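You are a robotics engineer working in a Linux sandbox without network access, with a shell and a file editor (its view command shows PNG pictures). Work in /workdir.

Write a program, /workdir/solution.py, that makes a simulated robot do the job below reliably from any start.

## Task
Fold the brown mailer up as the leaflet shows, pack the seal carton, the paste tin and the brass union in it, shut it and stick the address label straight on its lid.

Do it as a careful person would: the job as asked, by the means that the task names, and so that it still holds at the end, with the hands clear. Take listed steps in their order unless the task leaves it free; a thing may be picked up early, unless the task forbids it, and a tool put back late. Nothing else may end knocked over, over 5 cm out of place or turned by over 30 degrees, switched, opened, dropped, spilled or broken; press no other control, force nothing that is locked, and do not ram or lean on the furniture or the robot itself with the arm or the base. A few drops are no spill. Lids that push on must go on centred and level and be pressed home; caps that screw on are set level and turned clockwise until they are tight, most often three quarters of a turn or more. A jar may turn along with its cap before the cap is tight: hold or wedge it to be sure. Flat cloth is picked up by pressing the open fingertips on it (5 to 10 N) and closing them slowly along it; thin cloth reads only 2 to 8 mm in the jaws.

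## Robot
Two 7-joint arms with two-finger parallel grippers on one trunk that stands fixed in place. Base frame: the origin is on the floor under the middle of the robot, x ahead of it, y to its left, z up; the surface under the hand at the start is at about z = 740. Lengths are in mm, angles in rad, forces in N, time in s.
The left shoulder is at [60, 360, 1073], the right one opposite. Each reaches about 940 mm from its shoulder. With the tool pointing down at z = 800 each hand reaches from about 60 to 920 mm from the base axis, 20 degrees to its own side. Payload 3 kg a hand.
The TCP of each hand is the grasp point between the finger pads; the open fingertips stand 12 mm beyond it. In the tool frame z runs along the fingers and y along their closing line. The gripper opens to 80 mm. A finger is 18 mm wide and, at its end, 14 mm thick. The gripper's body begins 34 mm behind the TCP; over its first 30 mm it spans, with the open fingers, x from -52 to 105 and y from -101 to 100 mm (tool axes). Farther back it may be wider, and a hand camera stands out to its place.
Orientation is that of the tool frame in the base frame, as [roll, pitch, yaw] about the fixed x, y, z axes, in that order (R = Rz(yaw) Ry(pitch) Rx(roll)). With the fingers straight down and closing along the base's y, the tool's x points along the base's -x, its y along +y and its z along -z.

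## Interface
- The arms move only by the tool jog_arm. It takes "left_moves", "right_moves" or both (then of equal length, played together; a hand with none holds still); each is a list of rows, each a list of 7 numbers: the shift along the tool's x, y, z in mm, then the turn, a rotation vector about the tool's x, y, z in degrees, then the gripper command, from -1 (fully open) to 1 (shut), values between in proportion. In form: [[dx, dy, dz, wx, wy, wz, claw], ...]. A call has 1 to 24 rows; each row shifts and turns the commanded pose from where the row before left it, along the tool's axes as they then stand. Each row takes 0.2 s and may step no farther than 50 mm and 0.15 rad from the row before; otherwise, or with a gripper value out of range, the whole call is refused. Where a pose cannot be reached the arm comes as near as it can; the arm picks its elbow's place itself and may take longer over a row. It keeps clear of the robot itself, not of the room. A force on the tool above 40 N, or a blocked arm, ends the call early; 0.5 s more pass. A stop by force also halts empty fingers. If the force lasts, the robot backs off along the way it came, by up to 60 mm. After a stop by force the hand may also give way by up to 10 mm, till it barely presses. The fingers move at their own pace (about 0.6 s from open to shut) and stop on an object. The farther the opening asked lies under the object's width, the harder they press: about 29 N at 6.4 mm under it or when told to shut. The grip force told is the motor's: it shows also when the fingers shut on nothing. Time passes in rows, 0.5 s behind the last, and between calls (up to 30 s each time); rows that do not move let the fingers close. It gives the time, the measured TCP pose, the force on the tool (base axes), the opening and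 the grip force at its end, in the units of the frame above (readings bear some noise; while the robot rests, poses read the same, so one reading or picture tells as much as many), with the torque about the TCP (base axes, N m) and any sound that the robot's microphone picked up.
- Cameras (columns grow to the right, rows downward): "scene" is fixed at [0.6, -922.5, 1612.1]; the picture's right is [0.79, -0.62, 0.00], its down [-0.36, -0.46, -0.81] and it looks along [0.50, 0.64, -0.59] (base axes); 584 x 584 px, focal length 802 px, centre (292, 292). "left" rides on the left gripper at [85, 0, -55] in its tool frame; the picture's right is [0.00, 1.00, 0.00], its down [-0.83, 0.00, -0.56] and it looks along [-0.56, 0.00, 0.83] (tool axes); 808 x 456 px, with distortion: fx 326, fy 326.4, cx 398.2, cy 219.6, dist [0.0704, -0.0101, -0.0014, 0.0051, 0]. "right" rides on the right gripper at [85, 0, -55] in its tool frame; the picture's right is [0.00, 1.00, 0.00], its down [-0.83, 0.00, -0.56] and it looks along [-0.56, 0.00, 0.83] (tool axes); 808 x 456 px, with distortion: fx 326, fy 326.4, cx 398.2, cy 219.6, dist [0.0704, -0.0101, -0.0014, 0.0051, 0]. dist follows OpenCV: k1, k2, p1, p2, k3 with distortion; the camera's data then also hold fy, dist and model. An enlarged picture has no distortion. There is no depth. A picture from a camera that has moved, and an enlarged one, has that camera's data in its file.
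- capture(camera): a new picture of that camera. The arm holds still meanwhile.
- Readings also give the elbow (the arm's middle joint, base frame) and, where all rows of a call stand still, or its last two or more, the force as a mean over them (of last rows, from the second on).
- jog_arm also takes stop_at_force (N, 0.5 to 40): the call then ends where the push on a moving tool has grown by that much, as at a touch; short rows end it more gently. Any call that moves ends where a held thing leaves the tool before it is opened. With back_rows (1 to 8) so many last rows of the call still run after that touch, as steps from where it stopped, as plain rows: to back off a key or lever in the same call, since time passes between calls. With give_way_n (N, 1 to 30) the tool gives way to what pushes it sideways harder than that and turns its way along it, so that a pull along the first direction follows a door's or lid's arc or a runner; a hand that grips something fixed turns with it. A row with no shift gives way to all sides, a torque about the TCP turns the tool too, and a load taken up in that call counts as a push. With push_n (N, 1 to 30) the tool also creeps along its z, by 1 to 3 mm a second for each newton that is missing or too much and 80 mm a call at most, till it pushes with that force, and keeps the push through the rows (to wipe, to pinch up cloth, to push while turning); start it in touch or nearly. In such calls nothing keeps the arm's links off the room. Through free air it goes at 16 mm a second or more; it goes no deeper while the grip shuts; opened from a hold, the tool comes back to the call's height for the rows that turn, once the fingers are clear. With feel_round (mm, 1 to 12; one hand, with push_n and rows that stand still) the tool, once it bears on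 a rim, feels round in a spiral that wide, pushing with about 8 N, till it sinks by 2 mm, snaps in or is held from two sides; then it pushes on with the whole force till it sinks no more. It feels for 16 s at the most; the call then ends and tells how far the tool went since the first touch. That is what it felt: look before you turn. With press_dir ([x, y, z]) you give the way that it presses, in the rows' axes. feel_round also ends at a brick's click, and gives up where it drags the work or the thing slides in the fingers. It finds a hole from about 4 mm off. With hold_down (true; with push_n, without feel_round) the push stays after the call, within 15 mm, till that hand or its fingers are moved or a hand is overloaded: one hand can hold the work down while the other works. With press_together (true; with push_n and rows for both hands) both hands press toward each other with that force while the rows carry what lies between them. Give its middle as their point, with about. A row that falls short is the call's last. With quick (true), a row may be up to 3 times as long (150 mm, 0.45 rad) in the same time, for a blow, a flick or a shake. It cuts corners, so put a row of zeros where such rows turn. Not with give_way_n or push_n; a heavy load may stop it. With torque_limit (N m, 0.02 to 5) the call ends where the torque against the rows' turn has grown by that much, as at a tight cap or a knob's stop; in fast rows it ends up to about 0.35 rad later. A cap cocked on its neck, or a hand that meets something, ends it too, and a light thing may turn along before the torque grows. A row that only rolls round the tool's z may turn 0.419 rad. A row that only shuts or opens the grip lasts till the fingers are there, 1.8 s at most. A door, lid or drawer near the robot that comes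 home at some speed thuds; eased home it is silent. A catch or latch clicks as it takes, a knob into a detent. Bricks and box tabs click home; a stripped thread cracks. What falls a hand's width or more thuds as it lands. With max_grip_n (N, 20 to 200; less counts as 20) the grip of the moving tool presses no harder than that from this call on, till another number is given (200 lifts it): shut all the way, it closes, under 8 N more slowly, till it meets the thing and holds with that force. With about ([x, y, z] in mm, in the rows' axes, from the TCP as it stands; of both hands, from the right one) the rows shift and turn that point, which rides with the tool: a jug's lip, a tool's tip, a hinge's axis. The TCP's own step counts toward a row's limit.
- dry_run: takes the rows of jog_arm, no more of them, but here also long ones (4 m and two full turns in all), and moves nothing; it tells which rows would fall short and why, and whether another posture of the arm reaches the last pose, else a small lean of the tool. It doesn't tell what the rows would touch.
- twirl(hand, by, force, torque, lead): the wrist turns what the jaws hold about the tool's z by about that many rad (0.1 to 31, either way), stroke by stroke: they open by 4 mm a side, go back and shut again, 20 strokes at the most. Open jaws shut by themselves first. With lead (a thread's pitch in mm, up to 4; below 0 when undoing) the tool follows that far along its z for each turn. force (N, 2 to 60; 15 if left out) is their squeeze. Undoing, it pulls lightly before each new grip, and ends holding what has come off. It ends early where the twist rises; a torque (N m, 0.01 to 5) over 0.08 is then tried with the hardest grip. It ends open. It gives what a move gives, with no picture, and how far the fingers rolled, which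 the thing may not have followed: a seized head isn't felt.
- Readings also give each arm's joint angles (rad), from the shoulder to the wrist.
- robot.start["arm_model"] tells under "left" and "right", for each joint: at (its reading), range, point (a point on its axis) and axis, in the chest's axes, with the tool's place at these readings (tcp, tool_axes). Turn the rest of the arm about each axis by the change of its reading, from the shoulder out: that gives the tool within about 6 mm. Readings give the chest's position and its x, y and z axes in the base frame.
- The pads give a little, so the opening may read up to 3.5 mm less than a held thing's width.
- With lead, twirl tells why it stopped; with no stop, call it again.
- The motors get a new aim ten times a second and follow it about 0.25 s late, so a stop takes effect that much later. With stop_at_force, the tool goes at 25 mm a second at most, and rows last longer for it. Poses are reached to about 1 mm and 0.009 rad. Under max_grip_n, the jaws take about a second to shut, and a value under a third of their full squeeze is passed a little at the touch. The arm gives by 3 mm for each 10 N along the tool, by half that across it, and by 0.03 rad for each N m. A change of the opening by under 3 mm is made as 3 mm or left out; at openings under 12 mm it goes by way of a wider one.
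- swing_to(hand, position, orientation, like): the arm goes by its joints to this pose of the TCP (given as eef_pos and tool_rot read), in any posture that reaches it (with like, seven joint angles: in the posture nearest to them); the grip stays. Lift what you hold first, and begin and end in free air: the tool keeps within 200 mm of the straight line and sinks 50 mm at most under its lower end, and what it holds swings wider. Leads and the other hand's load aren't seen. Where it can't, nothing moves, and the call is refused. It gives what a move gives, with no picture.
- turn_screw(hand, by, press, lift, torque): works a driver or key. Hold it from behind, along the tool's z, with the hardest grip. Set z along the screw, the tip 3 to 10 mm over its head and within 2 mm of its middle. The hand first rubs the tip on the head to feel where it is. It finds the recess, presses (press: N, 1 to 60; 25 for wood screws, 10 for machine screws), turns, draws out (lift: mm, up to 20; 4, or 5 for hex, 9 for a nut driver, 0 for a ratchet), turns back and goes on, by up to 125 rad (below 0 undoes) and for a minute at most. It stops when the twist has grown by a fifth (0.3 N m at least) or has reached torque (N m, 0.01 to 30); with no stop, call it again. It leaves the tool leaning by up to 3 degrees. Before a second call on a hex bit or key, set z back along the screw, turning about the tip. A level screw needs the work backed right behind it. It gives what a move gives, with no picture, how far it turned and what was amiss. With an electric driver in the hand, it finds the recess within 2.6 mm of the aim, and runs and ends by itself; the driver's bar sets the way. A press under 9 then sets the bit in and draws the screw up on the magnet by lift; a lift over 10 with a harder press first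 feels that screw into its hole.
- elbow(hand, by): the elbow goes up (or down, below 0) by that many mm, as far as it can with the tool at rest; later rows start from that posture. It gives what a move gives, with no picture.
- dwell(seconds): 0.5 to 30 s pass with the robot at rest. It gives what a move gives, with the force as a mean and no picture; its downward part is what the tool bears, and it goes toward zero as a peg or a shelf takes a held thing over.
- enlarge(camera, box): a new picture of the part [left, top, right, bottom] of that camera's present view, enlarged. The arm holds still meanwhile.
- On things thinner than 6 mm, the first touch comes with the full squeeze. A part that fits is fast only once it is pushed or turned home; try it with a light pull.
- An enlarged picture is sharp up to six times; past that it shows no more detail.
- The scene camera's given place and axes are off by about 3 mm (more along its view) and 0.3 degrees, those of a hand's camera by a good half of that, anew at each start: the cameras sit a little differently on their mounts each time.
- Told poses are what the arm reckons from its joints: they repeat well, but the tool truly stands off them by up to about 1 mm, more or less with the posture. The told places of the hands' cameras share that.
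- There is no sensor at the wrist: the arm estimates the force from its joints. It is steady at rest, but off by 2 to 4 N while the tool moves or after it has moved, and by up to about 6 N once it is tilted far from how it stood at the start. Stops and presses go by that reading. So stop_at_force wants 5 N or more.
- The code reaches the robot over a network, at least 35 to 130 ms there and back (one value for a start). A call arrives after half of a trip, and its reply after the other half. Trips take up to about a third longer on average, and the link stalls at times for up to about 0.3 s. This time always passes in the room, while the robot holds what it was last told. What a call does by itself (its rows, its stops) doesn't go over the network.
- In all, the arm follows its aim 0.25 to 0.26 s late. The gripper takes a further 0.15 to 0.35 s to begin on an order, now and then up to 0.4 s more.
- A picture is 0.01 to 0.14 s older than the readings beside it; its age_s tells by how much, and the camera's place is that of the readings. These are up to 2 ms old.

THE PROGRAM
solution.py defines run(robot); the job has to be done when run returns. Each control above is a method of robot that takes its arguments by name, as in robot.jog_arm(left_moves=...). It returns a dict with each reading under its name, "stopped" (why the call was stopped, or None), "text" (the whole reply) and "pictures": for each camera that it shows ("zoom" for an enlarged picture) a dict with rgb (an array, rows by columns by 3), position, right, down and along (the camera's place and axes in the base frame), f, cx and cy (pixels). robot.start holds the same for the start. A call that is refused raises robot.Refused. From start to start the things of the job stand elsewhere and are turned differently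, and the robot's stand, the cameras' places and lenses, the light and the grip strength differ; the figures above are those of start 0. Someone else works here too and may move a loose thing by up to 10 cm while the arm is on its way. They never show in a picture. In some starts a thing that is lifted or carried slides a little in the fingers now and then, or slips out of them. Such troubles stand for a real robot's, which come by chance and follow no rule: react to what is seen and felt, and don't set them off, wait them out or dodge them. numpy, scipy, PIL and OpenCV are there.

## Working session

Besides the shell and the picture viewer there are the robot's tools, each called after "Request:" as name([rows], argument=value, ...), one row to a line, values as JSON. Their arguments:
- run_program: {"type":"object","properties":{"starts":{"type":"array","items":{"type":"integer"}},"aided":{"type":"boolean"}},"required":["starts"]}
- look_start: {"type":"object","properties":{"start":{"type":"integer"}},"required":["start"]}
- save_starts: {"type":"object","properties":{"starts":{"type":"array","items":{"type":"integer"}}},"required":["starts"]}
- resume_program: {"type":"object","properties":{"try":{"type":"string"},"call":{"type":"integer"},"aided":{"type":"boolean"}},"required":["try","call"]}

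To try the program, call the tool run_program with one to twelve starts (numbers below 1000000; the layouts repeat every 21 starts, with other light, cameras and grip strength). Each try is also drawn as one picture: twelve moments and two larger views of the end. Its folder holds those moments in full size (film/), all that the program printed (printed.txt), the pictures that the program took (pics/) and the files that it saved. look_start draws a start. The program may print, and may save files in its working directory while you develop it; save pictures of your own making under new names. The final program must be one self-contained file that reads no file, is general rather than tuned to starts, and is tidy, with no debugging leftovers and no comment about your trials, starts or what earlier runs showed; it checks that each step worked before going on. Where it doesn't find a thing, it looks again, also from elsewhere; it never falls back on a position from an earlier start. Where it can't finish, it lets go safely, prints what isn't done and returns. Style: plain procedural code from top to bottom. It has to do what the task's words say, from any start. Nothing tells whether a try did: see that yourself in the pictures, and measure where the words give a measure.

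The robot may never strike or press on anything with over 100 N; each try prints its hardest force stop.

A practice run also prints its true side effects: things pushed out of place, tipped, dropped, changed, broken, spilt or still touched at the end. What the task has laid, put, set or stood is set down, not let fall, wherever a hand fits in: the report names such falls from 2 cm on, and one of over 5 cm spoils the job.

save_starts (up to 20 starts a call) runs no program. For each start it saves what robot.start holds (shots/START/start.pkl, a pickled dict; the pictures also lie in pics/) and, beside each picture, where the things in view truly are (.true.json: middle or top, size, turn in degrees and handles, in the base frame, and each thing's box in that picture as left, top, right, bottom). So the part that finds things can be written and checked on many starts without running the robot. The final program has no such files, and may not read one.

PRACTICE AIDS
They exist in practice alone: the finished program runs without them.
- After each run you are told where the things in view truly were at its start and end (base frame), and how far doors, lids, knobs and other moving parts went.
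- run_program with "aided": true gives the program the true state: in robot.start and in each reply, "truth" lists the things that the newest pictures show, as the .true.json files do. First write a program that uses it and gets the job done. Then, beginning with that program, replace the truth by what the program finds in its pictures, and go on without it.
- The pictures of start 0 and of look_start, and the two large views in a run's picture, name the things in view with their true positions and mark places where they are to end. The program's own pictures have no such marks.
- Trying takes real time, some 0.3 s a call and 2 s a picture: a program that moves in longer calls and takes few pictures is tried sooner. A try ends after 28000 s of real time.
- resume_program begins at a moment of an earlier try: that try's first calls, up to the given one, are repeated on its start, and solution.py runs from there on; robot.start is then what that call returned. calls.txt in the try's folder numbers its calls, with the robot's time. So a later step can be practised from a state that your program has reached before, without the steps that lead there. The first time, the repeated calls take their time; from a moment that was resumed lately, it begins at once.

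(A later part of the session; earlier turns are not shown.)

Request:
run_program(starts=[3003,3004,3005,3006,3007,3008,3009])

```text
start 3003: the program ran to its end; ended at 1317 s after 849 calls; force stops 0; side effects: none; picture: runs/097_start3003/film.png
truly, at the start (base frame, mm): brown mailer middle [615.0, 38.0, 741.0], turned 151.0 degrees; seal carton middle [514.0, 244.0, 748.0], turned -179.0 degrees; brown mailer inside top [613.0, 34.0, 743.0], turned 151.0 degrees; paste tin middle [788.0, 240.0, 748.0], turned -9.0 degrees; brass union middle [579.0, 282.0, 748.0], turned -79.0 degrees; address label middle [790.0, -362.0, 815.0], turned -81.0 degrees; brown mailer right front ear middle [555.0, 164.0, 741.0], turned to -0.0 degrees (shut 90.0, open 0.0); brown mailer front wall middle [655.0, 110.0, 741.0], turned to 0.0 degrees (shut 90.0, open 0.0); brown mailer tuck flap middle [498.0, -173.0, 741.0], turned to -0.0 degrees (shut 90.0, open 0.0); brown mailer right wall top middle [479.0, 113.0, 741.0], turned to 0.0 degrees (shut 90.0, open 0.0); brown mailer right outer wall middle [508.0, 97.0, 741.0], turned to -0.0 degrees (shut 90.0, open 0.0); brown mailer right inner wall middle [452.0, 129.0, 741.0], turned to 0.0 degrees (shut 90.0, open 0.0); brown mailer lid middle [535.0, -105.0, 741.0], turned to -0.0 degrees (shut 90.0, open 0.0); brown mailer left lid wing middle [625.0, -156.0, 741.0], turned to 0.0 degrees (shut 90.0, open 0.0); brown mailer right lid wing middle [445.0, -55.0, 741.0], turned to 0.0 degrees (shut 90.0, open 0.0); brown mailer back wall middle [574.0, -34.0, 741.0], turned to -0.0 degrees (shut 90.0, open 0.0)
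truly, at the end (base frame, mm): address label middle [560.0, 162.0, 799.0], turned -86.0 degrees; brown mailer right wall top middle [569.0, 71.0, 800.0], turned to 88.6 degrees (shut 90.0, open 0.0); brown mailer left wall top middle [556.0, 251.0, 799.0], turned to 91.7 degrees (shut 90.0, open 0.0); brown mailer right outer wall middle [569.0, 67.0, 771.0], turned to 89.5 degrees (shut 90.0, open 0.0); brown mailer right lid wing middle [569.0, 81.0, 776.0], turned to 94.7 degrees (shut 90.0, open 0.0); brown mailer right inner wall middle [568.0, 75.0, 771.0], turned to 90.7 degrees (shut 90.0, open 0.0); brown mailer left outer wall middle [556.0, 254.0, 771.0], turned to 89.5 degrees (shut 90.0, open 0.0); brown mailer left lid wing middle [558.0, 241.0, 776.0], turned to 95.1 degrees (shut 90.0, open 0.0); brown mailer left inner wall middle [556.0, 247.0, 771.0], turned to 87.6 degrees (shut 90.0, open 0.0); brown mailer lid middle [563.0, 161.0, 797.0], turned to 91.5 degrees (shut 90.0, open 0.0); brown mailer back wall middle [615.0, 165.0, 771.0], turned to 91.0 degrees (shut 90.0, open 0.0); brown mailer front wall middle [509.0, 157.0, 770.0], turned to 89.4 degrees (shut 90.0, open 0.0); brown mailer tuck flap middle [512.0, 157.0, 769.0], turned to 88.0 degrees (shut 90.0, open 0.0)
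truly, parts that move: brown mailer right front ear turns from 90 (shut) to 0 (open) degrees: -0 at the start, -0 to 159.8 on the way, 89.5 at the end; brown mailer front wall turns from 90 (shut) to 0 (open) degrees: 0 at the start, 0 to 117.8 on the way, 89.4 at the end; brown mailer tuck flap turns from 90 (shut) to 0 (open) degrees: -0 at the start, -0 to 118.7 on the way, 88 at the end; brown mailer right wall top turns from 90 (shut) to 0 (open) degrees: 0 at the start, -0.2 to 98 on the way, 88.6 at the end; brown mailer right outer wall turns from 90 (shut) to 0 (open) degrees: -0 at the start, -0.7 to 90.6 on the way, 89.5 at the end; brown mailer right inner wall turns from 90 (shut) to 0 (open) degrees: 0 at the start, 0 to 111.5 on the way, 90.7 at the end; brown mailer lid turns from 90 (shut) to 0 (open) degrees: -0 at the start, -1.6 to 91.5 on the way, 91.5 at the end; brown mailer left lid wing turns from 90 (shut) to 0 (open) degrees: 0 at the start, 0 to 161.3 on the way, 95.1 at the end
The mailer is folded, packed, shut and labelled.

start 3004: the program ran to its end; ended at 1463 s after 907 calls; force stops 1, the hardest at 40 N; side effects: none; picture: runs/097_start3004/film.png
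truly, at the start (base frame, mm): brown mailer middle [624.0, -5.0, 741.0], turned 130.0 degrees; seal carton middle [830.0, 342.0, 748.0], turned -101.0 degrees; brown mailer inside top [621.0, -8.0, 743.0], turned 130.0 degrees; paste tin middle [818.0, 235.0, 748.0], turned 87.0 degrees; brass union middle [522.0, 363.0, 748.0], turned 30.0 degrees; address label middle [656.0, -317.0, 815.0], turned -103.0 degrees; brown mailer left back ear middle [634.0, -144.0, 741.0], turned to 0.0 degrees (shut 90.0, open 0.0); label feeder middle [701.0, -327.0, 777.0], turned -103.0 degrees; brown mailer left lid wing middle [564.0, -190.0, 741.0], turned to 0.0 degrees (shut 90.0, open 0.0); brown mailer left wall top middle [723.0, -125.0, 741.0], turned to 0.0 degrees (shut 90.0, open 0.0); brown mailer left outer wall middle [702.0, -100.0, 741.0], turned to -0.0 degrees (shut 90.0, open 0.0); brown mailer left inner wall middle [743.0, -149.0, 741.0], turned to 0.0 degrees (shut 90.0, open 0.0); brown mailer back wall middle [560.0, -58.0, 741.0], turned to -0.0 degrees (shut 90.0, open 0.0); brown mailer lid middle [498.0, -110.0, 741.0], turned to -0.0 degrees (shut 90.0, open 0.0); brown mailer right front ear middle [614.0, 134.0, 741.0], turned to -0.0 degrees (shut 90.0, open 0.0); brown mailer tuck flap middle [439.0, -159.0, 741.0], turned to -0.0 degrees (shut 90.0, open 0.0)
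truly, at the end (base frame, mm): address label middle [568.0, 159.0, 799.0], turned -86.0 degrees; brown mailer right wall top middle [574.0, 69.0, 800.0], turned to 86.6 degrees (shut 90.0, open 0.0); brown mailer left wall top middle [562.0, 249.0, 800.0], turned to 87.9 degrees (shut 90.0, open 0.0); brown mailer right outer wall middle [574.0, 66.0, 771.0], turned to 89.5 degrees (shut 90.0, open 0.0); brown mailer right lid wing middle [574.0, 79.0, 776.0], turned to 93.4 degrees (shut 90.0, open 0.0); brown mailer left outer wall middle [562.0, 253.0, 771.0], turned to 89.5 degrees (shut 90.0, open 0.0); brown mailer right inner wall middle [574.0, 73.0, 771.0], turned to 92.7 degrees (shut 90.0, open 0.0); brown mailer left lid wing middle [564.0, 240.0, 776.0], turned to 93.3 degrees (shut 90.0, open 0.0); brown mailer left inner wall middle [562.0, 245.0, 771.0], turned to 91.4 degrees (shut 90.0, open 0.0); brown mailer lid middle [569.0, 159.0, 797.0], turned to 91.5 degrees (shut 90.0, open 0.0); brown mailer back wall middle [621.0, 163.0, 771.0], turned to 91.0 degrees (shut 90.0, open 0.0); brown mailer tuck flap middle [517.0, 156.0, 769.0], turned to 88.0 degrees (shut 90.0, open 0.0); brown mailer front wall middle [514.0, 156.0, 770.0], turned to 89.4 degrees (shut 90.0, open 0.0); label feeder middle [701.0, -327.0, 777.0], turned -102.0 degrees
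truly, parts that move: brown mailer left back ear turns from 90 (shut) to 0 (open) degrees: 0 at the start, -25.4 to 157.3 on the way, 89.5 at the end; brown mailer left lid wing turns from 90 (shut) to 0 (open) degrees: 0 at the start, 0 to 162 on the way, 93.3 at the end; brown mailer left wall top turns from 90 (shut) to 0 (open) degrees: 0 at the start, 0 to 99.4 on the way, 87.9 at the end; brown mailer left outer wall turns from 90 (shut) to 0 (open) degrees: -0 at the start, -0 to 90.5 on the way, 89.5 at the end; brown mailer left inner wall turns from 90 (shut) to 0 (open) degrees: 0 at the start, 0 to 119.4 on the way, 91.4 at the end; brown mailer back wall turns from 90 (shut) to 0 (open) degrees: -0 at the start, -0 to 146.9 on the way, 91 at the end; brown mailer lid turns from 90 (shut) to 0 (open) degrees: -0 at the start, -1.4 to 91.5 on the way, 91.5 at the end; brown mailer right front ear turns from 90 (shut) to 0 (open) degrees: -0 at the start, -0 to 160.3 on the way, 89.5 at the end
The mailer is folded, packed, shut and labelled.

start 3005: the program ran to its end; ended at 1419 s after 913 calls; force stops 0; side effects: none; picture: runs/097_start3005/film.png
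truly, at the start (base frame, mm): brown mailer middle [644.0, -85.0, 741.0], turned 10.0 degrees; seal carton middle [621.0, 336.0, 748.0], turned 55.0 degrees; brown mailer inside top [644.0, -81.0, 743.0], turned 10.0 degrees; paste tin middle [796.0, 202.0, 748.0], turned 48.0 degrees; brass union middle [552.0, 252.0, 748.0], turned 114.0 degrees; address label middle [634.0, -366.0, 815.0], turned -63.0 degrees; label feeder middle [675.0, -345.0, 777.0], turned -63.0 degrees; brown mailer left front ear middle [547.0, -185.0, 741.0], turned to -0.0 degrees (shut 90.0, open 0.0); brown mailer front wall middle [659.0, -166.0, 741.0], turned to 0.0 degrees (shut 90.0, open 0.0); brown mailer left outer wall middle [524.0, -107.0, 741.0], turned to -0.0 degrees (shut 90.0, open 0.0); brown mailer left wall top middle [492.0, -112.0, 741.0], turned to 0.0 degrees (shut 90.0, open 0.0); brown mailer right front ear middle [770.0, -145.0, 741.0], turned to -0.0 degrees (shut 90.0, open 0.0); brown mailer left inner wall middle [461.0, -118.0, 741.0], turned to 0.0 degrees (shut 90.0, open 0.0); brown mailer tuck flap middle [601.0, 152.0, 741.0], turned to -0.0 degrees (shut 90.0, open 0.0); brown mailer left lid wing middle [514.0, 58.0, 741.0], turned to 0.0 degrees (shut 90.0, open 0.0); brown mailer lid middle [615.0, 76.0, 741.0], turned to -0.0 degrees (shut 90.0, open 0.0)
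truly, at the end (base frame, mm): address label middle [557.0, 161.0, 799.0], turned -85.0 degrees; brown mailer right wall top middle [564.0, 70.0, 800.0], turned to 87.0 degrees (shut 90.0, open 0.0); brown mailer left wall top middle [549.0, 249.0, 800.0], turned to 88.5 degrees (shut 90.0, open 0.0); brown mailer right outer wall middle [564.0, 66.0, 771.0], turned to 89.5 degrees (shut 90.0, open 0.0); brown mailer right lid wing middle [564.0, 79.0, 776.0], turned to 93.7 degrees (shut 90.0, open 0.0); brown mailer left outer wall middle [549.0, 253.0, 771.0], turned to 89.5 degrees (shut 90.0, open 0.0); brown mailer right inner wall middle [564.0, 73.0, 771.0], turned to 92.3 degrees (shut 90.0, open 0.0); brown mailer left lid wing middle [551.0, 240.0, 776.0], turned to 93.8 degrees (shut 90.0, open 0.0); brown mailer left inner wall middle [550.0, 246.0, 771.0], turned to 90.8 degrees (shut 90.0, open 0.0); brown mailer lid middle [557.0, 160.0, 797.0], turned to 91.5 degrees (shut 90.0, open 0.0); brown mailer back wall middle [609.0, 164.0, 771.0], turned to 91.0 degrees (shut 90.0, open 0.0); brown mailer front wall middle [503.0, 155.0, 770.0], turned to 89.4 degrees (shut 90.0, open 0.0); brown mailer tuck flap middle [506.0, 155.0, 769.0], turned to 88.0 degrees (shut 90.0, open 0.0); label feeder middle [675.0, -345.0, 777.0], turned -63.0 degrees
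truly, parts that move: brown mailer left front ear turns from 90 (shut) to 0 (open) degrees: -0 at the start, -0 to 157.9 on the way, 89.5 at the end; brown mailer front wall turns from 90 (shut) to 0 (open) degrees: 0 at the start, 0 to 117.4 on the way, 89.4 at the end; brown mailer left outer wall turns from 90 (shut) to 0 (open) degrees: -0 at the start, -0 to 90.5 on the way, 89.5 at the end; brown mailer left wall top turns from 90 (shut) to 0 (open) degrees: 0 at the start, -0.2 to 99.3 on the way, 88.5 at the end; brown mailer right front ear turns from 90 (shut) to 0 (open) degrees: -0 at the start, -0 to 162.4 on the way, 89.5 at the end; brown mailer left inner wall turns from 90 (shut) to 0 (open) degrees: 0 at the start, -0.1 to 118.8 on the way, 90.8 at the end; brown mailer tuck flap turns from 90 (shut) to 0 (open) degrees: -0 at the start, -0 to 120.4 on the way, 88 at the end; brown mailer left lid wing turns from 90 (shut) to 0 (open) degrees: 0 at the start, 0 to 162.7 on the way, 93.8 at the end
The mailer is folded, packed, shut and labelled.

start 3006: the program ran to its end; ended at 874 s after 574 calls; force stops 0; side effects: none; picture: runs/097_start3006/film.png
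truly, at the start (base frame, mm): brown mailer middle [544.0, 76.0, 741.0], turned -105.0 degrees; seal carton middle [654.0, 337.0, 748.0], turned -101.0 degrees; brown mailer inside top [548.0, 75.0, 743.0], turned -105.0 degrees; paste tin middle [854.0, 174.0, 748.0], turned -145.0 degrees; brass union middle [805.0, 246.0, 748.0], turned 155.0 degrees; address label middle [738.0, -307.0, 815.0], turned -84.0 degrees; brown mailer left front ear middle [496.0, 207.0, 741.0], turned to -0.0 degrees (shut 90.0, open 0.0); brown mailer right lid wing middle [674.0, -67.0, 741.0], turned to 0.0 degrees (shut 90.0, open 0.0); brown mailer right back ear middle [592.0, -55.0, 741.0], turned to 0.0 degrees (shut 90.0, open 0.0); label feeder middle [784.0, -302.0, 777.0], turned -84.0 degrees; brown mailer left wall top middle [585.0, 225.0, 741.0], turned to 0.0 degrees (shut 90.0, open 0.0); brown mailer left inner wall middle [593.0, 256.0, 741.0], turned to 0.0 degrees (shut 90.0, open 0.0); brown mailer left outer wall middle [576.0, 194.0, 741.0], turned to -0.0 degrees (shut 90.0, open 0.0); brown mailer front wall middle [465.0, 98.0, 741.0], turned to 0.0 degrees (shut 90.0, open 0.0); brown mailer right inner wall middle [494.0, -104.0, 741.0], turned to 0.0 degrees (shut 90.0, open 0.0); brown mailer right wall top middle [503.0, -73.0, 741.0], turned to 0.0 degrees (shut 90.0, open 0.0)
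truly, at the end (base frame, mm): brown mailer middle [567.0, -400.0, 783.0], turned -38.0 degrees; seal carton middle [725.0, 365.0, 748.0], turned -101.0 degrees; brown mailer inside top [569.0, -398.0, 781.0], turned -38.0 degrees; paste tin middle [829.0, 366.0, 749.0], turned -145.0 degrees; brass union middle [724.0, 485.0, 748.0], turned 156.0 degrees; address label middle [738.0, -307.0, 815.0], turned -84.0 degrees; brown mailer front wall middle [560.0, -408.0, 843.0], turned to 89.8 degrees (shut 90.0, open 0.0); brown mailer right lid wing middle [723.0, -370.0, 807.0], turned to 1.5 degrees (shut 90.0, open 0.0); brown mailer back wall middle [601.0, -357.0, 758.0], turned to 89.6 degrees (shut 90.0, open 0.0); brown mailer lid middle [642.0, -306.0, 806.0], turned to -1.2 degrees (shut 90.0, open 0.0); brown mailer left inner wall middle [514.0, -328.0, 801.0], turned to 90.7 degrees (shut 90.0, open 0.0); brown mailer left outer wall middle [508.0, -324.0, 801.0], turned to 89.5 degrees (shut 90.0, open 0.0); label feeder middle [784.0, -302.0, 777.0], turned -84.0 degrees; brown mailer left wall top middle [525.0, -308.0, 819.0], turned to 88.6 degrees (shut 90.0, open 0.0)
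truly, parts that move: brown mailer left front ear turns from 90 (shut) to 0 (open) degrees: -0 at the start, -0 to 158.1 on the way, 89.5 at the end; brown mailer right lid wing turns from 90 (shut) to 0 (open) degrees: 0 at the start, 0 to 1.5 on the way, 1.5 at the end; brown mailer right back ear turns from 90 (shut) to 0 (open) degrees: 0 at the start, -24.5 to 159.3 on the way, 89.5 at the end; brown mailer left wall top turns from 90 (shut) to 0 (open) degrees: 0 at the start, 0 to 99.3 on the way, 88.6 at the end; brown mailer left inner wall turns from 90 (shut) to 0 (open) degrees: 0 at the start, 0 to 119.6 on the way, 90.7 at the end; brown mailer left outer wall turns from 90 (shut) to 0 (open) degrees: -0 at the start, -0 to 90.5 on the way, 89.5 at the end; brown mailer front wall turns from 90 (shut) to 0 (open) degrees: 0 at the start, 0 to 117 on the way, 89.8 at the end; brown mailer right inner wall turns from 90 (shut) to 0 (open) degrees: 0 at the start, 0 to 119.7 on the way, 92.3 at the end
Stopped at packing the goods: the mailer was lost from sight. Not done: packing the goods, tucking in the lid, pressing the lid home, sticking on the label, smoothing the label.

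start 3007: the program ran to its end; ended at 1284 s after 789 calls; force stops 0; side effects: none; picture: runs/097_start3007/film.png
truly, at the start (base frame, mm): brown mailer middle [558.0, -22.0, 741.0], turned -59.0 degrees; seal carton middle [591.0, 224.0, 748.0], turned -173.0 degrees; brown mailer inside top [562.0, -20.0, 743.0], turned -59.0 degrees; paste tin middle [848.0, 158.0, 748.0], turned 78.0 degrees; brass union middle [697.0, 221.0, 748.0], turned 59.0 degrees; address label middle [741.0, -365.0, 815.0], turned -54.0 degrees; brown mailer left inner wall middle [462.0, 138.0, 741.0], turned to 0.0 degrees (shut 90.0, open 0.0); brown mailer left wall top middle [478.0, 110.0, 741.0], turned to 0.0 degrees (shut 90.0, open 0.0); brown mailer left back ear middle [569.0, 117.0, 741.0], turned to 0.0 degrees (shut 90.0, open 0.0); brown mailer right front ear middle [548.0, -161.0, 741.0], turned to -0.0 degrees (shut 90.0, open 0.0); brown mailer left outer wall middle [495.0, 83.0, 741.0], turned to -0.0 degrees (shut 90.0, open 0.0); brown mailer right inner wall middle [655.0, -182.0, 741.0], turned to 0.0 degrees (shut 90.0, open 0.0); brown mailer left lid wing middle [645.0, 151.0, 741.0], turned to 0.0 degrees (shut 90.0, open 0.0); brown mailer right wall top middle [639.0, -154.0, 741.0], turned to 0.0 degrees (shut 90.0, open 0.0); brown mailer right outer wall middle [622.0, -127.0, 741.0], turned to -0.0 degrees (shut 90.0, open 0.0); label feeder middle [778.0, -338.0, 777.0], turned -54.0 degrees
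truly, at the end (base frame, mm): address label middle [551.0, 164.0, 799.0], turned -87.0 degrees; brown mailer left wall top middle [546.0, 255.0, 800.0], turned to 90.2 degrees (shut 90.0, open 0.0); brown mailer right wall top middle [559.0, 75.0, 800.0], turned to 86.5 degrees (shut 90.0, open 0.0); brown mailer left outer wall middle [546.0, 259.0, 771.0], turned to 89.5 degrees (shut 90.0, open 0.0); brown mailer right outer wall middle [559.0, 72.0, 771.0], turned to 89.5 degrees (shut 90.0, open 0.0); brown mailer left lid wing middle [548.0, 246.0, 776.0], turned to 93.5 degrees (shut 90.0, open 0.0); brown mailer right lid wing middle [559.0, 85.0, 776.0], turned to 93.5 degrees (shut 90.0, open 0.0); brown mailer right inner wall middle [558.0, 79.0, 771.0], turned to 92.7 degrees (shut 90.0, open 0.0); brown mailer left inner wall middle [547.0, 251.0, 771.0], turned to 89.1 degrees (shut 90.0, open 0.0); brown mailer lid middle [553.0, 165.0, 797.0], turned to 91.5 degrees (shut 90.0, open 0.0); brown mailer back wall middle [605.0, 169.0, 771.0], turned to 91.0 degrees (shut 90.0, open 0.0); brown mailer front wall middle [499.0, 162.0, 770.0], turned to 89.4 degrees (shut 90.0, open 0.0); brown mailer tuck flap middle [502.0, 162.0, 769.0], turned to 88.0 degrees (shut 90.0, open 0.0); label feeder middle [778.0, -338.0, 777.0], turned -54.0 degrees
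truly, parts that move: brown mailer left inner wall turns from 90 (shut) to 0 (open) degrees: 0 at the start, 0 to 119.3 on the way, 89.1 at the end; brown mailer left wall top turns from 90 (shut) to 0 (open) degrees: 0 at the start, -0.1 to 99.1 on the way, 90.2 at the end; brown mailer left back ear turns from 90 (shut) to 0 (open) degrees: 0 at the start, -24.7 to 160.7 on the way, 89.5 at the end; brown mailer right front ear turns from 90 (shut) to 0 (open) degrees: -0 at the start, -0 to 159.5 on the way, 89.5 at the end; brown mailer left outer wall turns from 90 (shut) to 0 (open) degrees: -0 at the start, -0 to 90.5 on the way, 89.5 at the end; brown mailer right inner wall turns from 90 (shut) to 0 (open) degrees: 0 at the start, 0 to 118 on the way, 92.7 at the end; brown mailer left lid wing turns from 90 (shut) to 0 (open) degrees: 0 at the start, 0 to 159.6 on the way, 93.5 at the end; brown mailer right wall top turns from 90 (shut) to 0 (open) degrees: 0 at the start, -0.2 to 98.8 on the way, 86.5 at the end
The mailer is folded, packed, shut and labelled.

start 3008: the program ran to its end; ended at 1187 s after 751 calls; force stops 0; side effects: none; picture: runs/097_start3008/film.png
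truly, at the start (base frame, mm): brown mailer middle [568.0, 37.0, 741.0], turned -88.0 degrees; seal carton middle [861.0, 227.0, 748.0], turned 61.0 degrees; brown mailer inside top [572.0, 37.0, 743.0], turned -88.0 degrees; paste tin middle [662.0, 410.0, 748.0], turned -124.0 degrees; brass union middle [528.0, 280.0, 748.0], turned 19.0 degrees; address label middle [795.0, -230.0, 815.0], turned -116.0 degrees; brown mailer left inner wall middle [561.0, 223.0, 741.0], turned to 0.0 degrees (shut 90.0, open 0.0); brown mailer left wall top middle [563.0, 192.0, 741.0], turned to 0.0 degrees (shut 90.0, open 0.0); brown mailer left front ear middle [483.0, 147.0, 741.0], turned to -0.0 degrees (shut 90.0, open 0.0); brown mailer left outer wall middle [564.0, 159.0, 741.0], turned to -0.0 degrees (shut 90.0, open 0.0); brown mailer left back ear middle [645.0, 153.0, 741.0], turned to 0.0 degrees (shut 90.0, open 0.0); brown mailer right inner wall middle [574.0, -150.0, 741.0], turned to 0.0 degrees (shut 90.0, open 0.0); brown mailer right wall top middle [573.0, -118.0, 741.0], turned to 0.0 degrees (shut 90.0, open 0.0); brown mailer right outer wall middle [572.0, -86.0, 741.0], turned to -0.0 degrees (shut 90.0, open 0.0); brown mailer front wall middle [486.0, 34.0, 741.0], turned to 0.0 degrees (shut 90.0, open 0.0); brown mailer right back ear middle [653.0, -74.0, 741.0], turned to 0.0 degrees (shut 90.0, open 0.0)
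truly, at the end (base frame, mm): address label middle [566.0, 155.0, 799.0], turned -88.0 degrees; brown mailer left wall top middle [563.0, 245.0, 800.0], turned to 87.4 degrees (shut 90.0, open 0.0); brown mailer right wall top middle [569.0, 64.0, 800.0], turned to 89.8 degrees (shut 90.0, open 0.0); brown mailer left outer wall middle [563.0, 248.0, 771.0], turned to 89.5 degrees (shut 90.0, open 0.0); brown mailer left lid wing middle [565.0, 234.0, 776.0], turned to 95.9 degrees (shut 90.0, open 0.0); brown mailer right outer wall middle [569.0, 61.0, 771.0], turned to 89.5 degrees (shut 90.0, open 0.0); brown mailer left inner wall middle [563.0, 241.0, 771.0], turned to 91.9 degrees (shut 90.0, open 0.0); brown mailer right lid wing middle [570.0, 75.0, 776.0], turned to 96.2 degrees (shut 90.0, open 0.0); brown mailer right inner wall middle [569.0, 68.0, 771.0], turned to 89.5 degrees (shut 90.0, open 0.0); brown mailer lid middle [567.0, 155.0, 797.0], turned to 91.5 degrees (shut 90.0, open 0.0); brown mailer back wall middle [619.0, 156.0, 771.0], turned to 91.0 degrees (shut 90.0, open 0.0); brown mailer tuck flap middle [515.0, 153.0, 769.0], turned to 88.0 degrees (shut 90.0, open 0.0); brown mailer front wall middle [512.0, 153.0, 770.0], turned to 89.4 degrees (shut 90.0, open 0.0); label feeder middle [837.0, -250.0, 777.0], turned -116.0 degrees
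truly, parts that move: brown mailer left inner wall turns from 90 (shut) to 0 (open) degrees: 0 at the start, -0.1 to 119.1 on the way, 91.9 at the end; brown mailer left wall top turns from 90 (shut) to 0 (open) degrees: 0 at the start, -0.2 to 99.2 on the way, 87.4 at the end; brown mailer left front ear turns from 90 (shut) to 0 (open) degrees: -0 at the start, -0 to 162.5 on the way, 89.5 at the end; brown mailer left outer wall turns from 90 (shut) to 0 (open) degrees: -0 at the start, -0 to 90.5 on the way, 89.5 at the end; brown mailer left back ear turns from 90 (shut) to 0 (open) degrees: 0 at the start, -18.4 to 150.1 on the way, 89.5 at the end; brown mailer right inner wall turns from 90 (shut) to 0 (open) degrees: 0 at the start, -0.5 to 118.7 on the way, 89.5 at the end; brown mailer right wall top turns from 90 (shut) to 0 (open) degrees: 0 at the start, -0.4 to 98.9 on the way, 89.8 at the end; brown mailer right outer wall turns from 90 (shut) to 0 (open) degrees: -0 at the start, -1.3 to 90.6 on the way, 89.5 at the end
The mailer is folded, packed, shut and labelled.

start 3009: the program ran to its end; ended at 1366 s after 849 calls; force stops 1, the hardest at 40 N; side effects: none; picture: runs/097_start3009/film.png
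truly, at the start (base frame, mm): brown mailer middle [571.0, 86.0, 741.0], turned 153.0 degrees; seal carton middle [722.0, 277.0, 748.0], turned 9.0 degrees; brown mailer inside top [569.0, 83.0, 743.0], turned 153.0 degrees; paste tin middle [542.0, 326.0, 748.0], turned -125.0 degrees; brass union middle [726.0, 365.0, 748.0], turned -136.0 degrees; address label middle [741.0, -244.0, 815.0], turned -89.0 degrees; brown mailer right front ear middle [507.0, 211.0, 741.0], turned to -0.0 degrees (shut 90.0, open 0.0); brown mailer left lid wing middle [587.0, -107.0, 741.0], turned to 0.0 degrees (shut 90.0, open 0.0); brown mailer tuck flap middle [460.0, -127.0, 741.0], turned to -0.0 degrees (shut 90.0, open 0.0); brown mailer lid middle [496.0, -59.0, 741.0], turned to -0.0 degrees (shut 90.0, open 0.0); brown mailer front wall middle [609.0, 159.0, 741.0], turned to -0.0 degrees (shut 90.0, open 0.0); brown mailer left back ear middle [634.0, -38.0, 741.0], turned to 0.0 degrees (shut 90.0, open 0.0); brown mailer back wall middle [533.0, 13.0, 741.0], turned to -0.0 degrees (shut 90.0, open 0.0); brown mailer right outer wall middle [462.0, 143.0, 741.0], turned to -0.0 degrees (shut 90.0, open 0.0); brown mailer right wall top middle [433.0, 158.0, 741.0], turned to -0.0 degrees (shut 90.0, open 0.0); brown mailer right inner wall middle [405.0, 172.0, 741.0], turned to -0.0 degrees (shut 90.0, open 0.0)
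truly, at the end (base frame, mm): address label middle [567.0, 161.0, 799.0], turned -86.0 degrees; brown mailer right wall top middle [576.0, 69.0, 800.0], turned to 88.0 degrees (shut 90.0, open 0.0); brown mailer left wall top middle [562.0, 249.0, 800.0], turned to 88.3 degrees (shut 90.0, open 0.0); brown mailer right outer wall middle [576.0, 66.0, 771.0], turned to 89.5 degrees (shut 90.0, open 0.0); brown mailer right lid wing middle [576.0, 79.0, 776.0], turned to 94.5 degrees (shut 90.0, open 0.0); brown mailer left outer wall middle [562.0, 253.0, 771.0], turned to 89.5 degrees (shut 90.0, open 0.0); brown mailer right inner wall middle [575.0, 73.0, 771.0], turned to 91.3 degrees (shut 90.0, open 0.0); brown mailer left lid wing middle [564.0, 239.0, 776.0], turned to 95.4 degrees (shut 90.0, open 0.0); brown mailer left inner wall middle [563.0, 246.0, 771.0], turned to 91.0 degrees (shut 90.0, open 0.0); brown mailer lid middle [569.0, 159.0, 797.0], turned to 91.5 degrees (shut 90.0, open 0.0); brown mailer back wall middle [622.0, 163.0, 771.0], turned to 91.0 degrees (shut 90.0, open 0.0); brown mailer front wall middle [515.0, 155.0, 770.0], turned to 89.4 degrees (shut 90.0, open 0.0); brown mailer tuck flap middle [518.0, 156.0, 769.0], turned to 88.0 degrees (shut 90.0, open 0.0); label feeder middle [787.0, -243.0, 777.0], turned -89.0 degrees
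truly, parts that move: brown mailer right front ear turns from 90 (shut) to 0 (open) degrees: -0 at the start, -0 to 163.5 on the way, 89.5 at the end; brown mailer left lid wing turns from 90 (shut) to 0 (open) degrees: 0 at the start, 0 to 163.9 on the way, 95.4 at the end; brown mailer tuck flap turns from 90 (shut) to 0 (open) degrees: -0 at the start, -0 to 115.1 on the way, 88 at the end; brown mailer lid turns from 90 (shut) to 0 (open) degrees: -0 at the start, -1.5 to 91.5 on the way, 91.5 at the end; brown mailer front wall turns from 90 (shut) to 0 (open) degrees: -0 at the start, -0 to 117 on the way, 89.4 at the end; brown mailer left back ear turns from 90 (shut) to 0 (open) degrees: 0 at the start, -20 to 155.4 on the way, 89.5 at the end; brown mailer back wall turns from 90 (shut) to 0 (open) degrees: -0 at the start, -0 to 144.9 on the way, 91 at the end; brown mailer right outer wall turns from 90 (shut) to 0 (open) degrees: -0 at the start, -1.1 to 90.6 on the way, 89.5 at the end
The mailer is folded, packed, shut and labelled.
```

View /workdir/runs/097_start3006/film.png

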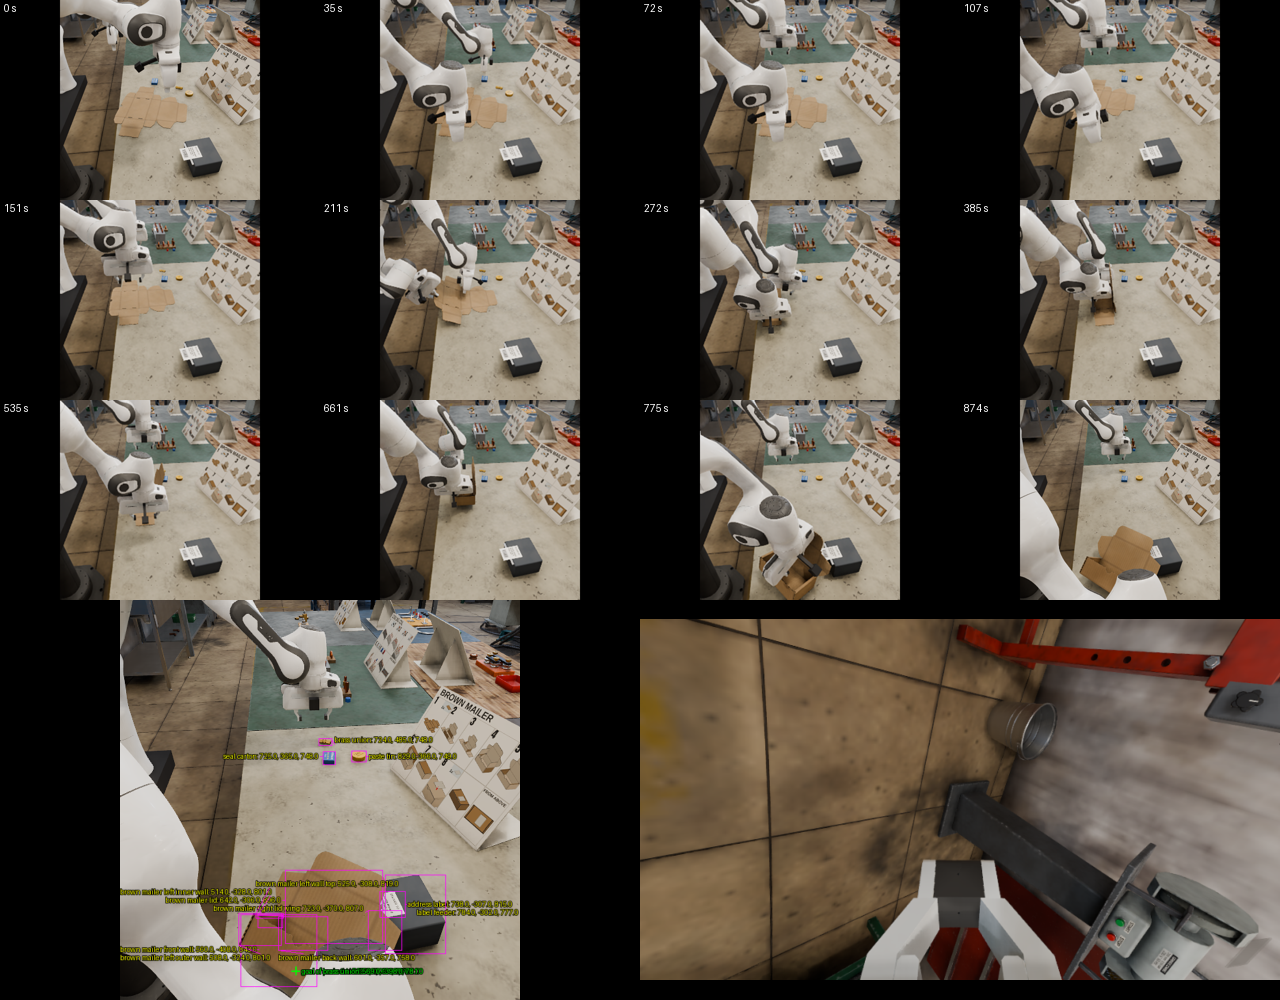

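```bash
cd /workdir; ls runs/097_start3006 runs/097_start3006/pics | tail -40; tail -70 runs/097_start3006/calls.txt | cut -c1-220; cat src/f_fold.py | sed -n 175,302p
```

```text
160_left.json
160_left.png
166_right.json
166_right.png
204_left.json
204_left.png
209_right.json
209_right.png
239_left.json
239_left.png
245_right.json
245_right.png
267_left.json
267_left.png
272_right.json
272_right.png
321_left.json
321_left.png
326_right.json
326_right.png
371_left.json
371_left.png
376_right.json
376_right.png
445_left.json
445_left.png
450_right.json
450_right.png
513_left.json
513_left.png
518_right.json
518_right.png
539_left.json
539_left.png
544_right.json
544_right.png
568_left.json
568_left.png
573_right.json
573_right.png
505 787.6 s jog_arm
506 788.4 s jog_arm
507 789.1 s jog_arm
508 789.9 s jog_arm
509 790.6 s jog_arm
510 791.4 s jog_arm
511 792.1 s jog_arm
512 794.3 s jog_arm
513 795.2 s swing_to
514 795.9 s jog_arm
515 796.0 s capture
516 796.8 s jog_arm
517 798.5 s jog_arm
518 799.6 s swing_to
519 800.3 s jog_arm
520 800.4 s capture
521 802.8 s jog_arm
522 804.9 s jog_arm
523 805.6 s jog_arm
524 809.5 s jog_arm
525 811.1 s jog_arm
526 814.2 s jog_arm
527 815.1 s jog_arm
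528 817.6 s jog_arm
529 818.4 s jog_arm
530 821.1 s jog_arm
531 821.8 s jog_arm
532 822.6 s jog_arm
533 824.1 s jog_arm
534 824.9 s jog_arm
535 825.6 s jog_arm
536 826.5 s jog_arm
537 827.3 s jog_arm
538 831.0 s jog_arm
539 831.8 s jog_arm
540 835.7 s jog_arm
541 836.5 s jog_arm
542 837.2 s jog_arm
543 838.0 s jog_arm
544 838.8 s jog_arm
545 839.5 s jog_arm
546 840.3 s jog_arm
547 841.0 s jog_arm
548 844.9 s jog_arm
549 845.6 s jog_arm
550 849.5 s jog_arm
551 850.2 s jog_arm
552 851.0 s jog_arm
553 851.7 s jog_arm
554 852.5 s jog_arm
555 853.2 s jog_arm
556 854.0 s jog_arm
557 854.8 s jog_arm
558 858.5 s jog_arm
559 859.3 s jog_arm
560 863.1 s jog_arm
561 863.9 s jog_arm
562 864.6 s jog_arm
563 865.4 s jog_arm
564 866.1 s jog_arm
565 866.9 s jog_arm
566 867.7 s jog_arm
567 868.4 s jog_arm
568 869.2 s jog_arm
569 869.9 s jog_arm
570 870.7 s jog_arm
571 871.4 s jog_arm
572 872.2 s jog_arm
573 872.9 s jog_arm
574 873.7 s jog_arm
        fold_front_ear(s)
    if S.folds.get(HAND[s] + " back ear", 0) < 70:
        fold_back_ear(s)
    aside(s)
    leave_front_wall(-s)


def on_flap(outer, over, along):
    """A point on the outer face of the inner side wall, with the outer wall at one angle and the inner wall
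    turned over from it by another."""
    return (np.array([93.3, 1.5]) + 57.9 * unit(outer) + 6.9 * unit(outer + min(over, 90))
            + along * unit(outer + over) + 1.5 * unit(outer + over - 90))


def side_pose(s, point, gap, lean, finger, depth=0.0, y=-6):
    return tips((s * point[0], y, point[1]), tool((0, -1), (s * lean, 0)), gap, (s * finger, 0), depth)


def raise_side(s):
    """Tip the blank by the held front wall, get a finger under the side flap and fold it up."""
    aside(s, side_pose(s, (0, 0), OPEN, 30, 1)[1], OPEN)
    hold = S.aim[-s][0]
    move(-s, (hold + S.axes @ [0, 4, 34],), step=6)
    report("tipped")
    move(s, side_pose(s, (250, 70), OPEN, 30, 1, y=-28), side_pose(s, (240, 12), OPEN, 30, 1, y=-28))
    move(s, side_pose(s, (203, 11), OPEN, 30, 1, y=-28), step=15)
    move(-s, (hold + 7 * Z,), step=6)
    move(-s, (hold,), step=1.5)
    report("under")
    up = ((20, 0, OPEN, 30), (32, 6, OPEN, 30), (45, 14, 60, 30), (58, 24, 40, 25), (70, 36, 35, 20))
    way = [side_pose(s, on_flap(a, b, 42), gap, lean, 1) for a, b, gap, lean in up]
    move(s, *way, step=10)
    report("side up")
    move(s, *way[::-1][:4], side_pose(s, (245, 55), OPEN, 30, 1), step=15)
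    back_off(s, 80)
    report("side rest")


def stand_back_wall(s):
    """Push the lid forward at its top, till the back wall stands upright again."""
    def behind(y, z):
        return tips((s * 55, y, z), tool((0, -1), (s * 18, 0)), OPEN, (-s, 0), THICK / 2)

    aside(s, behind(0, 0)[1], OPEN)
    move(s, (at(s * 280, -20, 250),), behind(150, 236), behind(152, 182))
    move(s, behind(100, 188), behind(47, 192), step=10)
    report("erect")
    move(s, behind(75, 192), step=10)
    move(s, behind(75, 240), (at(s * 280, -20, 250),))


def straddling(s, over, lean, outside=95.5):
    """The pose with the inner finger on the inner side wall, while the outer one keeps the outer wall upright."""
    point = on_flap(90, over, 37)
    return side_pose(s, point, (outside - point[0]) / unit(lean)[0], lean, -1)


def bend_side(s):
    """Push the raised side flap upright with the back of the inner finger, and bend it over the ears."""
    def inner(point, gap=55):
        return side_pose(s, point, gap, 22, -1, THICK)

    aside(s, inner((0, 0))[1], 20)
    move(s, inner((230, 110), 20), inner((230, 70), 20))
    move(s, inner((230, 40), 20), step=15)
    move(s, inner(on_flap(30, 0, 57) - [0, 14], 20),
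         *[inner(on_flap(a, b, 57) - [0, 14]) for a, b in ((45, 5), (60, 8), (75, 10), (88, 12))],
         *[inner(on_flap(90, b, 46)) for b in (30, 50, 65)], step=10)
    report("over")


def gather_side(s):
    """Push a side flap that is bent over already, but has sprung back, upright again."""
    p, R, gap = side_pose(s, (102, 31), 74, 35, 1)
    aside(s, R, gap)
    move(s, (p + S.axes @ [s * 110, 0, 55],), (p + S.axes @ [s * 100, 0, 0],), step=30)
    move(s, (p,), step=8)
    report("gathered")


def close_side(s):
    """Straddle the side flap and roll it over the ears. Rocking the shut jaws lifts its tabs over the bottom
    and then drives them down into their slots."""
    def squeezing(lean):
        return (*side_pose(s, (95, 24), 16, lean, 1)[:2], 0)

    clicks = S.clicks + 2
    for stage in ((78, 25, 102), (90, 25, 97), (100, 22), (110, 19), (120, 16), (135, 9), (150, 0)):
        move(s, straddling(s, *stage), step=6, still=1)
    report("150")
    move(s, side_pose(s, (96, 24), 26, -8, 1), step=6, still=2)
    move(s, squeezing(-8), step=6, still=4)
    for _ in range(3):
        move(s, *map(squeezing, (-4, 0, 4)), still=2)
        move(s, *map(squeezing, (0, -4, -8, -11)), still=2)
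        log("rocked", opening(s))
        if S.clicks >= clicks:
            break
    if opening(s) > 15:
        raise Stopped("the tabs did not reach their slots")
    jaws(s, 30)
    back_off(s, 70)
    top = tips((s * 88, -6, 70), tool((0, -1)), NARROW, (s, 0), THICK / 2)
    move(s, drawn_back(top, 25), still=3)
    move(s, top, step=8)
    press(s, 10)
    press(s, 23)
    for push in (3, 2, 2):
        if S.clicks < clicks:
            move(s, (S.aim[s][0] - push * Z,), step=1, still=3)
            log("pushed", force(s))
    back_off(s, 35)
    move(s, (at(s * 150, -6, 130),))
    report("side done")


def fold_side(s):
    fetch_mailer()
    bent = S.folds.get(HAND[s] + " outer", 0) > 42
    take_front_wall(-s, 32 if s > 0 else 25)
    if not bent:
        raise_side(s)
    if S.folds["back"] < 86:
        stand_back_wall(s)
    (gather_side if bent else bend_side)(s)
    close_side(s)
    aside(s)
    leave_front_wall(-s)
```

```bash
cd /workdir; ls runs/097_start3006 runs/097_start3006/film; awk '$2>655 && $2<800' runs/097_start3006/calls.txt | cut -c1-120 | tr '\n' ';'; echo; sed -n 1,174p src/f_fold.py
```

```text
runs/097_start3006:
calls.txt
film
film.png
pics
printed.txt
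solution.py

runs/097_start3006/film:
00_0s.png
01_35s.png
02_72s.png
03_107s.png
04_151s.png
05_211s.png
06_272s.png
07_385s.png
08_535s.png
09_661s.png
10_775s.png
11_874s.png
412 655.1 s jog_arm;413 658.2 s jog_arm;414 660.0 s jog_arm;415 661.3 s jog_arm;416 662.5 s jog_arm;417 664.0 s jog_arm;418 665.6 s jog_arm;419 669.5 s jog_arm;420 672.7 s jog_arm;421 674.3 s jog_arm;422 675.0 s jog_arm;423 676.5 s jog_arm;424 677.6 s jog_arm;425 678.6 s jog_arm;426 683.9 s jog_arm;427 685.3 s jog_arm;428 686.5 s jog_arm;429 687.4 s jog_arm;430 688.9 s jog_arm;431 690.3 s jog_arm;432 691.3 s jog_arm;433 693.1 s jog_arm;434 693.9 s jog_arm;435 695.5 s jog_arm;436 697.6 s jog_arm;437 699.2 s jog_arm;438 700.9 s jog_arm;439 702.5 s jog_arm;440 704.2 s jog_arm;441 705.8 s jog_arm;442 707.6 s jog_arm;443 709.3 s jog_arm;444 711.4 s jog_arm;445 713.0 s jog_arm;446 714.3 s jog_arm;447 716.1 s jog_arm;448 717.8 s jog_arm;449 719.0 s jog_arm;450 719.9 s jog_arm;451 720.7 s jog_arm;452 722.8 s jog_arm;453 725.0 s jog_arm;454 726.4 s jog_arm;455 727.1 s jog_arm;456 728.7 s jog_arm;457 729.4 s jog_arm;458 732.4 s jog_arm;459 734.7 s swing_to;460 735.4 s jog_arm;461 735.5 s capture;462 736.3 s jog_arm;463 737.7 s jog_arm;464 738.5 s swing_to;465 739.2 s jog_arm;466 739.3 s capture;467 741.6 s jog_arm;468 742.9 s jog_arm;469 743.7 s jog_arm;470 745.0 s jog_arm;471 745.8 s jog_arm;472 748.1 s jog_arm;473 749.2 s jog_arm;474 751.4 s jog_arm;475 752.1 s jog_arm;476 753.1 s jog_arm;477 754.5 s jog_arm;478 755.4 s jog_arm;479 757.2 s jog_arm;480 758.5 s jog_arm;481 759.3 s jog_arm;482 761.2 s jog_arm;483 762.0 s jog_arm;484 763.4 s jog_arm;485 764.1 s swing_to;486 764.9 s jog_arm;487 765.0 s capture;488 765.8 s jog_arm;489 767.1 s jog_arm;490 767.9 s swing_to;491 768.6 s jog_arm;492 768.7 s capture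;493 770.9 s jog_arm;494 772.2 s jog_arm;495 773.0 s jog_arm;496 775.2 s jog_arm;497 775.9 s jog_arm;498 777.7 s jog_arm;499 778.8 s jog_arm;500 781.2 s jog_arm;501 783.0 s jog_arm;502 784.6 s jog_arm;503 785.3 s jog_arm;504 786.9 s jog_arm;505 787.6 s jog_arm;506 788.4 s jog_arm;507 789.1 s jog_arm;508 789.9 s jog_arm;509 790.6 s jog_arm;510 791.4 s jog_arm;511 792.1 s jog_arm;512 794.3 s jog_arm;513 795.2 s swing_to;514 795.9 s jog_arm;515 796.0 s capture;516 796.8 s jog_arm;517 798.5 s jog_arm;518 799.6 s swing_to;


# ---------------------------------------------------------------- folding

FRONT_CREASE, BACK_CREASE = (0, -HALF, 1.5), (0, HALF, 1.5)
CARD = 0.8, 6.0                         # what the jaws read with one thickness of card between them


def fold_front():
    """Take the overhanging front wall by its faces, start the back crease with it, then stand it up."""
    def held(angle, gap=0.0):
        return swung((at(62, -HALF, 54.5), tool((1, 0)), gap), FRONT_CREASE, X, 90 - angle)

    present = max(S.folds.get("front", 0), 0)
    fork = (held(present)[0] + 3 * held(present)[1][:, 2], held(max(present, 20))[1], 30)
    aside(1, tool((1, 0)), 30)
    aside(-1, tool((0, 1)), 14)
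    touch(-1, tips((-66, 74, 8), tool((0, 1), (-14, 12)), 14), 12, hold=True)
    report("held")
    move(1, (at(110, -115, 110),), (at(62, -135, 60), held(55)[1]), drawn_back(fork, 40))
    move(1, fork, step=10)
    move(1, held(max(present, 20), 14), step=6, still=1)
    bite(1, *CARD)
    report("fork")
    move(1, *[held(a) for a in np.linspace(max(present, 20), 20, 6)])
    move(1, *[swung(held(20), BACK_CREASE, X, -a) for a in range(5, 56, 5)])
    wait(3)
    report("base up")
    move(1, *[swung(held(20), BACK_CREASE, X, -a) for a in range(50, 24, -5)])
    back_off(-1, 110)
    aside(-1)
    move(1, *[swung(held(20), BACK_CREASE, X, -a) for a in range(20, -1, -5)])
    report("base down")
    move(1, *[held(a) for a in range(27, 119, 7)])
    wait(5)
    report("front up")
    move(1, *[held(a) for a in range(112, 69, -7)])
    jaws(1, 40)
    back_off(1, 90)
    aside(1)
    report("front rest")


def fold_back():
    """Push the lid over toward the front till the back wall is folded far enough to stand by itself."""
    def behind(radius, angle, gap=OPEN, lean=10):
        y, z = np.array([HALF, 1.5]) + radius * unit(angle) + 1.5 * unit(angle - 90)
        return tips((-20, y, z), tool((-1, 0), (0, lean)), gap, (0, -1), THICK)

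    fetch_mailer(min(S.edge + 72, 532))
    aside(-1)
    touch(1, tips((180, 0, 14), tool((1, 0), (20, 0)), 70), 14, hold=True)
    start = behind(222, 10, NARROW, -3)
    travel(-1, (start[0] + 130 * Z, *start[1:]))
    move(-1, start)
    report("behind")
    move(-1, *[behind(205, a, NARROW, -3) for a in (14, 20, 26, 32, 40)], step=12)
    report("40")
    move(-1, *[behind(200, a, NARROW, 0) for a in (48, 56, 64, 72, 80)], step=15)
    over = [(197, 90), (195, 100), (195, 110), (195, 120), (195, 128), (190, 135), (150, 138), (100, 139), (52, 139)]
    move(-1, *[behind(r, a, gap) for (r, a), gap in zip(over, (20, 35, 50, 65) + (OPEN,) * 5)], step=15)
    report("139")
    move(-1, behind(47, 152), step=2)
    wait(10)
    report("overfold")
    move(-1, behind(52, 139), step=4)
    move(-1, *[behind(*o) for o in over[::-1]], behind(195, 80), behind(200, 70), step=15)
    back_off(-1, 70)
    move(-1, (at(-200, 100, 270),))
    aside(-1)
    back_off(1, 100)
    report("back rest")


def wall_hold(s, gap=0.0, lean=25):
    """The pose in which a hand holds the upright front wall, leaning away from the other hand."""
    return at(s * (27 + lean), -HALF, 42 + lean / 8), tool((s, 0), (s * lean, 0)), gap


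def take_front_wall(s, lean=25):
    """Grip the front wall, stand it upright and hold the mailer down by it."""
    grip = swung(wall_hold(s, 64, lean), FRONT_CREASE, X, 90 - np.clip(S.folds["front"], 79, 90))
    grip = swung(grip, BACK_CREASE, X, -S.folds["bottom"] * (S.folds["bottom"] > 10))
    aside(-s)
    aside(s, grip[1], 64)
    high = drawn_back(grip, 70)[0] - 25 * S.axes[:, 1]
    rise(s, high[2] - S.table)
    move(s, (high,), (drawn_back(grip, 30)[0] - 12 * S.axes[:, 1],))
    move(s, grip, step=12)
    bite(s, *CARD)
    move(s, wall_hold(s, 0, lean), step=4)
    move(s, (S.aim[s][0] - 2 * Z,), step=1.5)
    report("wall taken")


def leave_front_wall(s):
    jaws(s, 40)
    move(s, (drawn_back(S.aim[s], 70)[0] - 12 * S.axes[:, 1],), step=20)
    aside(s)


def fetch_mailer(x=WORK[0]):
    """Slide the mailer by its front wall to the working place, unless it lies there or its lid is in the way."""
    for _ in range(4):
        there = np.linalg.norm(S.origin[:2] - (x, S.work[1])) < 16 and abs(wrap(heading(S.axes[:, 0]) + 90)) < 5
        if there or S.folds["lid"] > 18:
            return
        try:
            take_front_wall(1, 0)
            place_mailer(x, S.work[1], -90)
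            move(1, (S.aim[1][0] + 4 * Z,), (wall_hold(1, 0, 0)[0] + 2 * Z, wall_hold(1, 0, 0)[1]), step=6)
            move(1, wall_hold(1, 0, 0), step=1.5)
            leave_front_wall(1)
        except Stopped:
            free_hands()
        inspect({name: S.folds[name] for name in ("bottom", "front", "back", "lid")})
    raise Failed("the mailer could not be brought to the working place")


def around(hinge, radius, angle):
    """Where the middle of a fingertip stands when it pushes a flap to this angle: outward, and off its wall."""
    normal = unit(angle - 90)
    return np.array([hinge, 0]) + radius * unit(angle) + normal * (1.5 + np.abs(normal) @ [THICK / 2, WIDE / 2])


def fold_front_ear(s):
    def pushing(angle):
        x, off = around(90, 33, angle)
        return tips((s * x, off - HALF, 31), tool((0, -1)), OPEN, (-s, 0), THICK / 2)

    aside(s, tool((0, -1)), OPEN)
    move(s, drawn_back(pushing(-25), 70), pushing(-25))
    move(s, *[pushing(a) for a in range(-10, 161, 10)], step=8)
    wait(8)
    report("front ear")
    move(s, *[pushing(a) for a in range(150, 59, -15)], step=10)
    back_off(s, 70)
    report("front ear rest")


def fold_back_ear(s):
    """The wing above the ear bars the way round, so the ear is first pulled forward from the side."""
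    def pulling(x, off):
        return tips((s * x, HALF - off, 14), tool((s, 0), (s * 30, 0)), OPEN, (0, 1))

    def pushing(angle):
        x, off = around(90, 33, angle)
        wall = np.interp(angle, [90, 160], [86, 66])
        y, z = np.array([HALF, 1.5]) + 24 * unit(180 - wall) * [-1, 1] + off * unit(90 + wall)
        return tips((s * x, y, z), tool((0, -1), (0, -25)), OPEN, (-s, 0), THICK / 2)

    aside(s, pulling(0, 0)[1], OPEN)
    move(s, drawn_back(pulling(170, -24), 70), pulling(170, -24))
    move(s, pulling(124, -24), pulling(124, 10), pulling(120, 25), pulling(113, 37), step=10)
    wait(3)
    report("pulled")
    move(s, pulling(124, 20), pulling(170, 15), step=15)
    back_off(s, 80)
    aside(s, pushing(0)[1], OPEN)
    outside = (pushing(35)[0] + s * 35 * S.axes[:, 0], *pushing(35)[1:])
    move(s, drawn_back(outside, 60), outside)
    report("pull rest")
    move(s, *[pushing(a) for a in range(40, 161, 10)], step=8)
    wait(8)
    report("back ear")
    move(s, *[pushing(a) for a in range(150, 59, -15)], step=10)
    back_off(s, 80)
    report("back ear rest")


def fold_ears(s):
    fetch_mailer()
    take_front_wall(-s)
    if S.folds.get(HAND[s] + " front ear", 0) < 70:
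```

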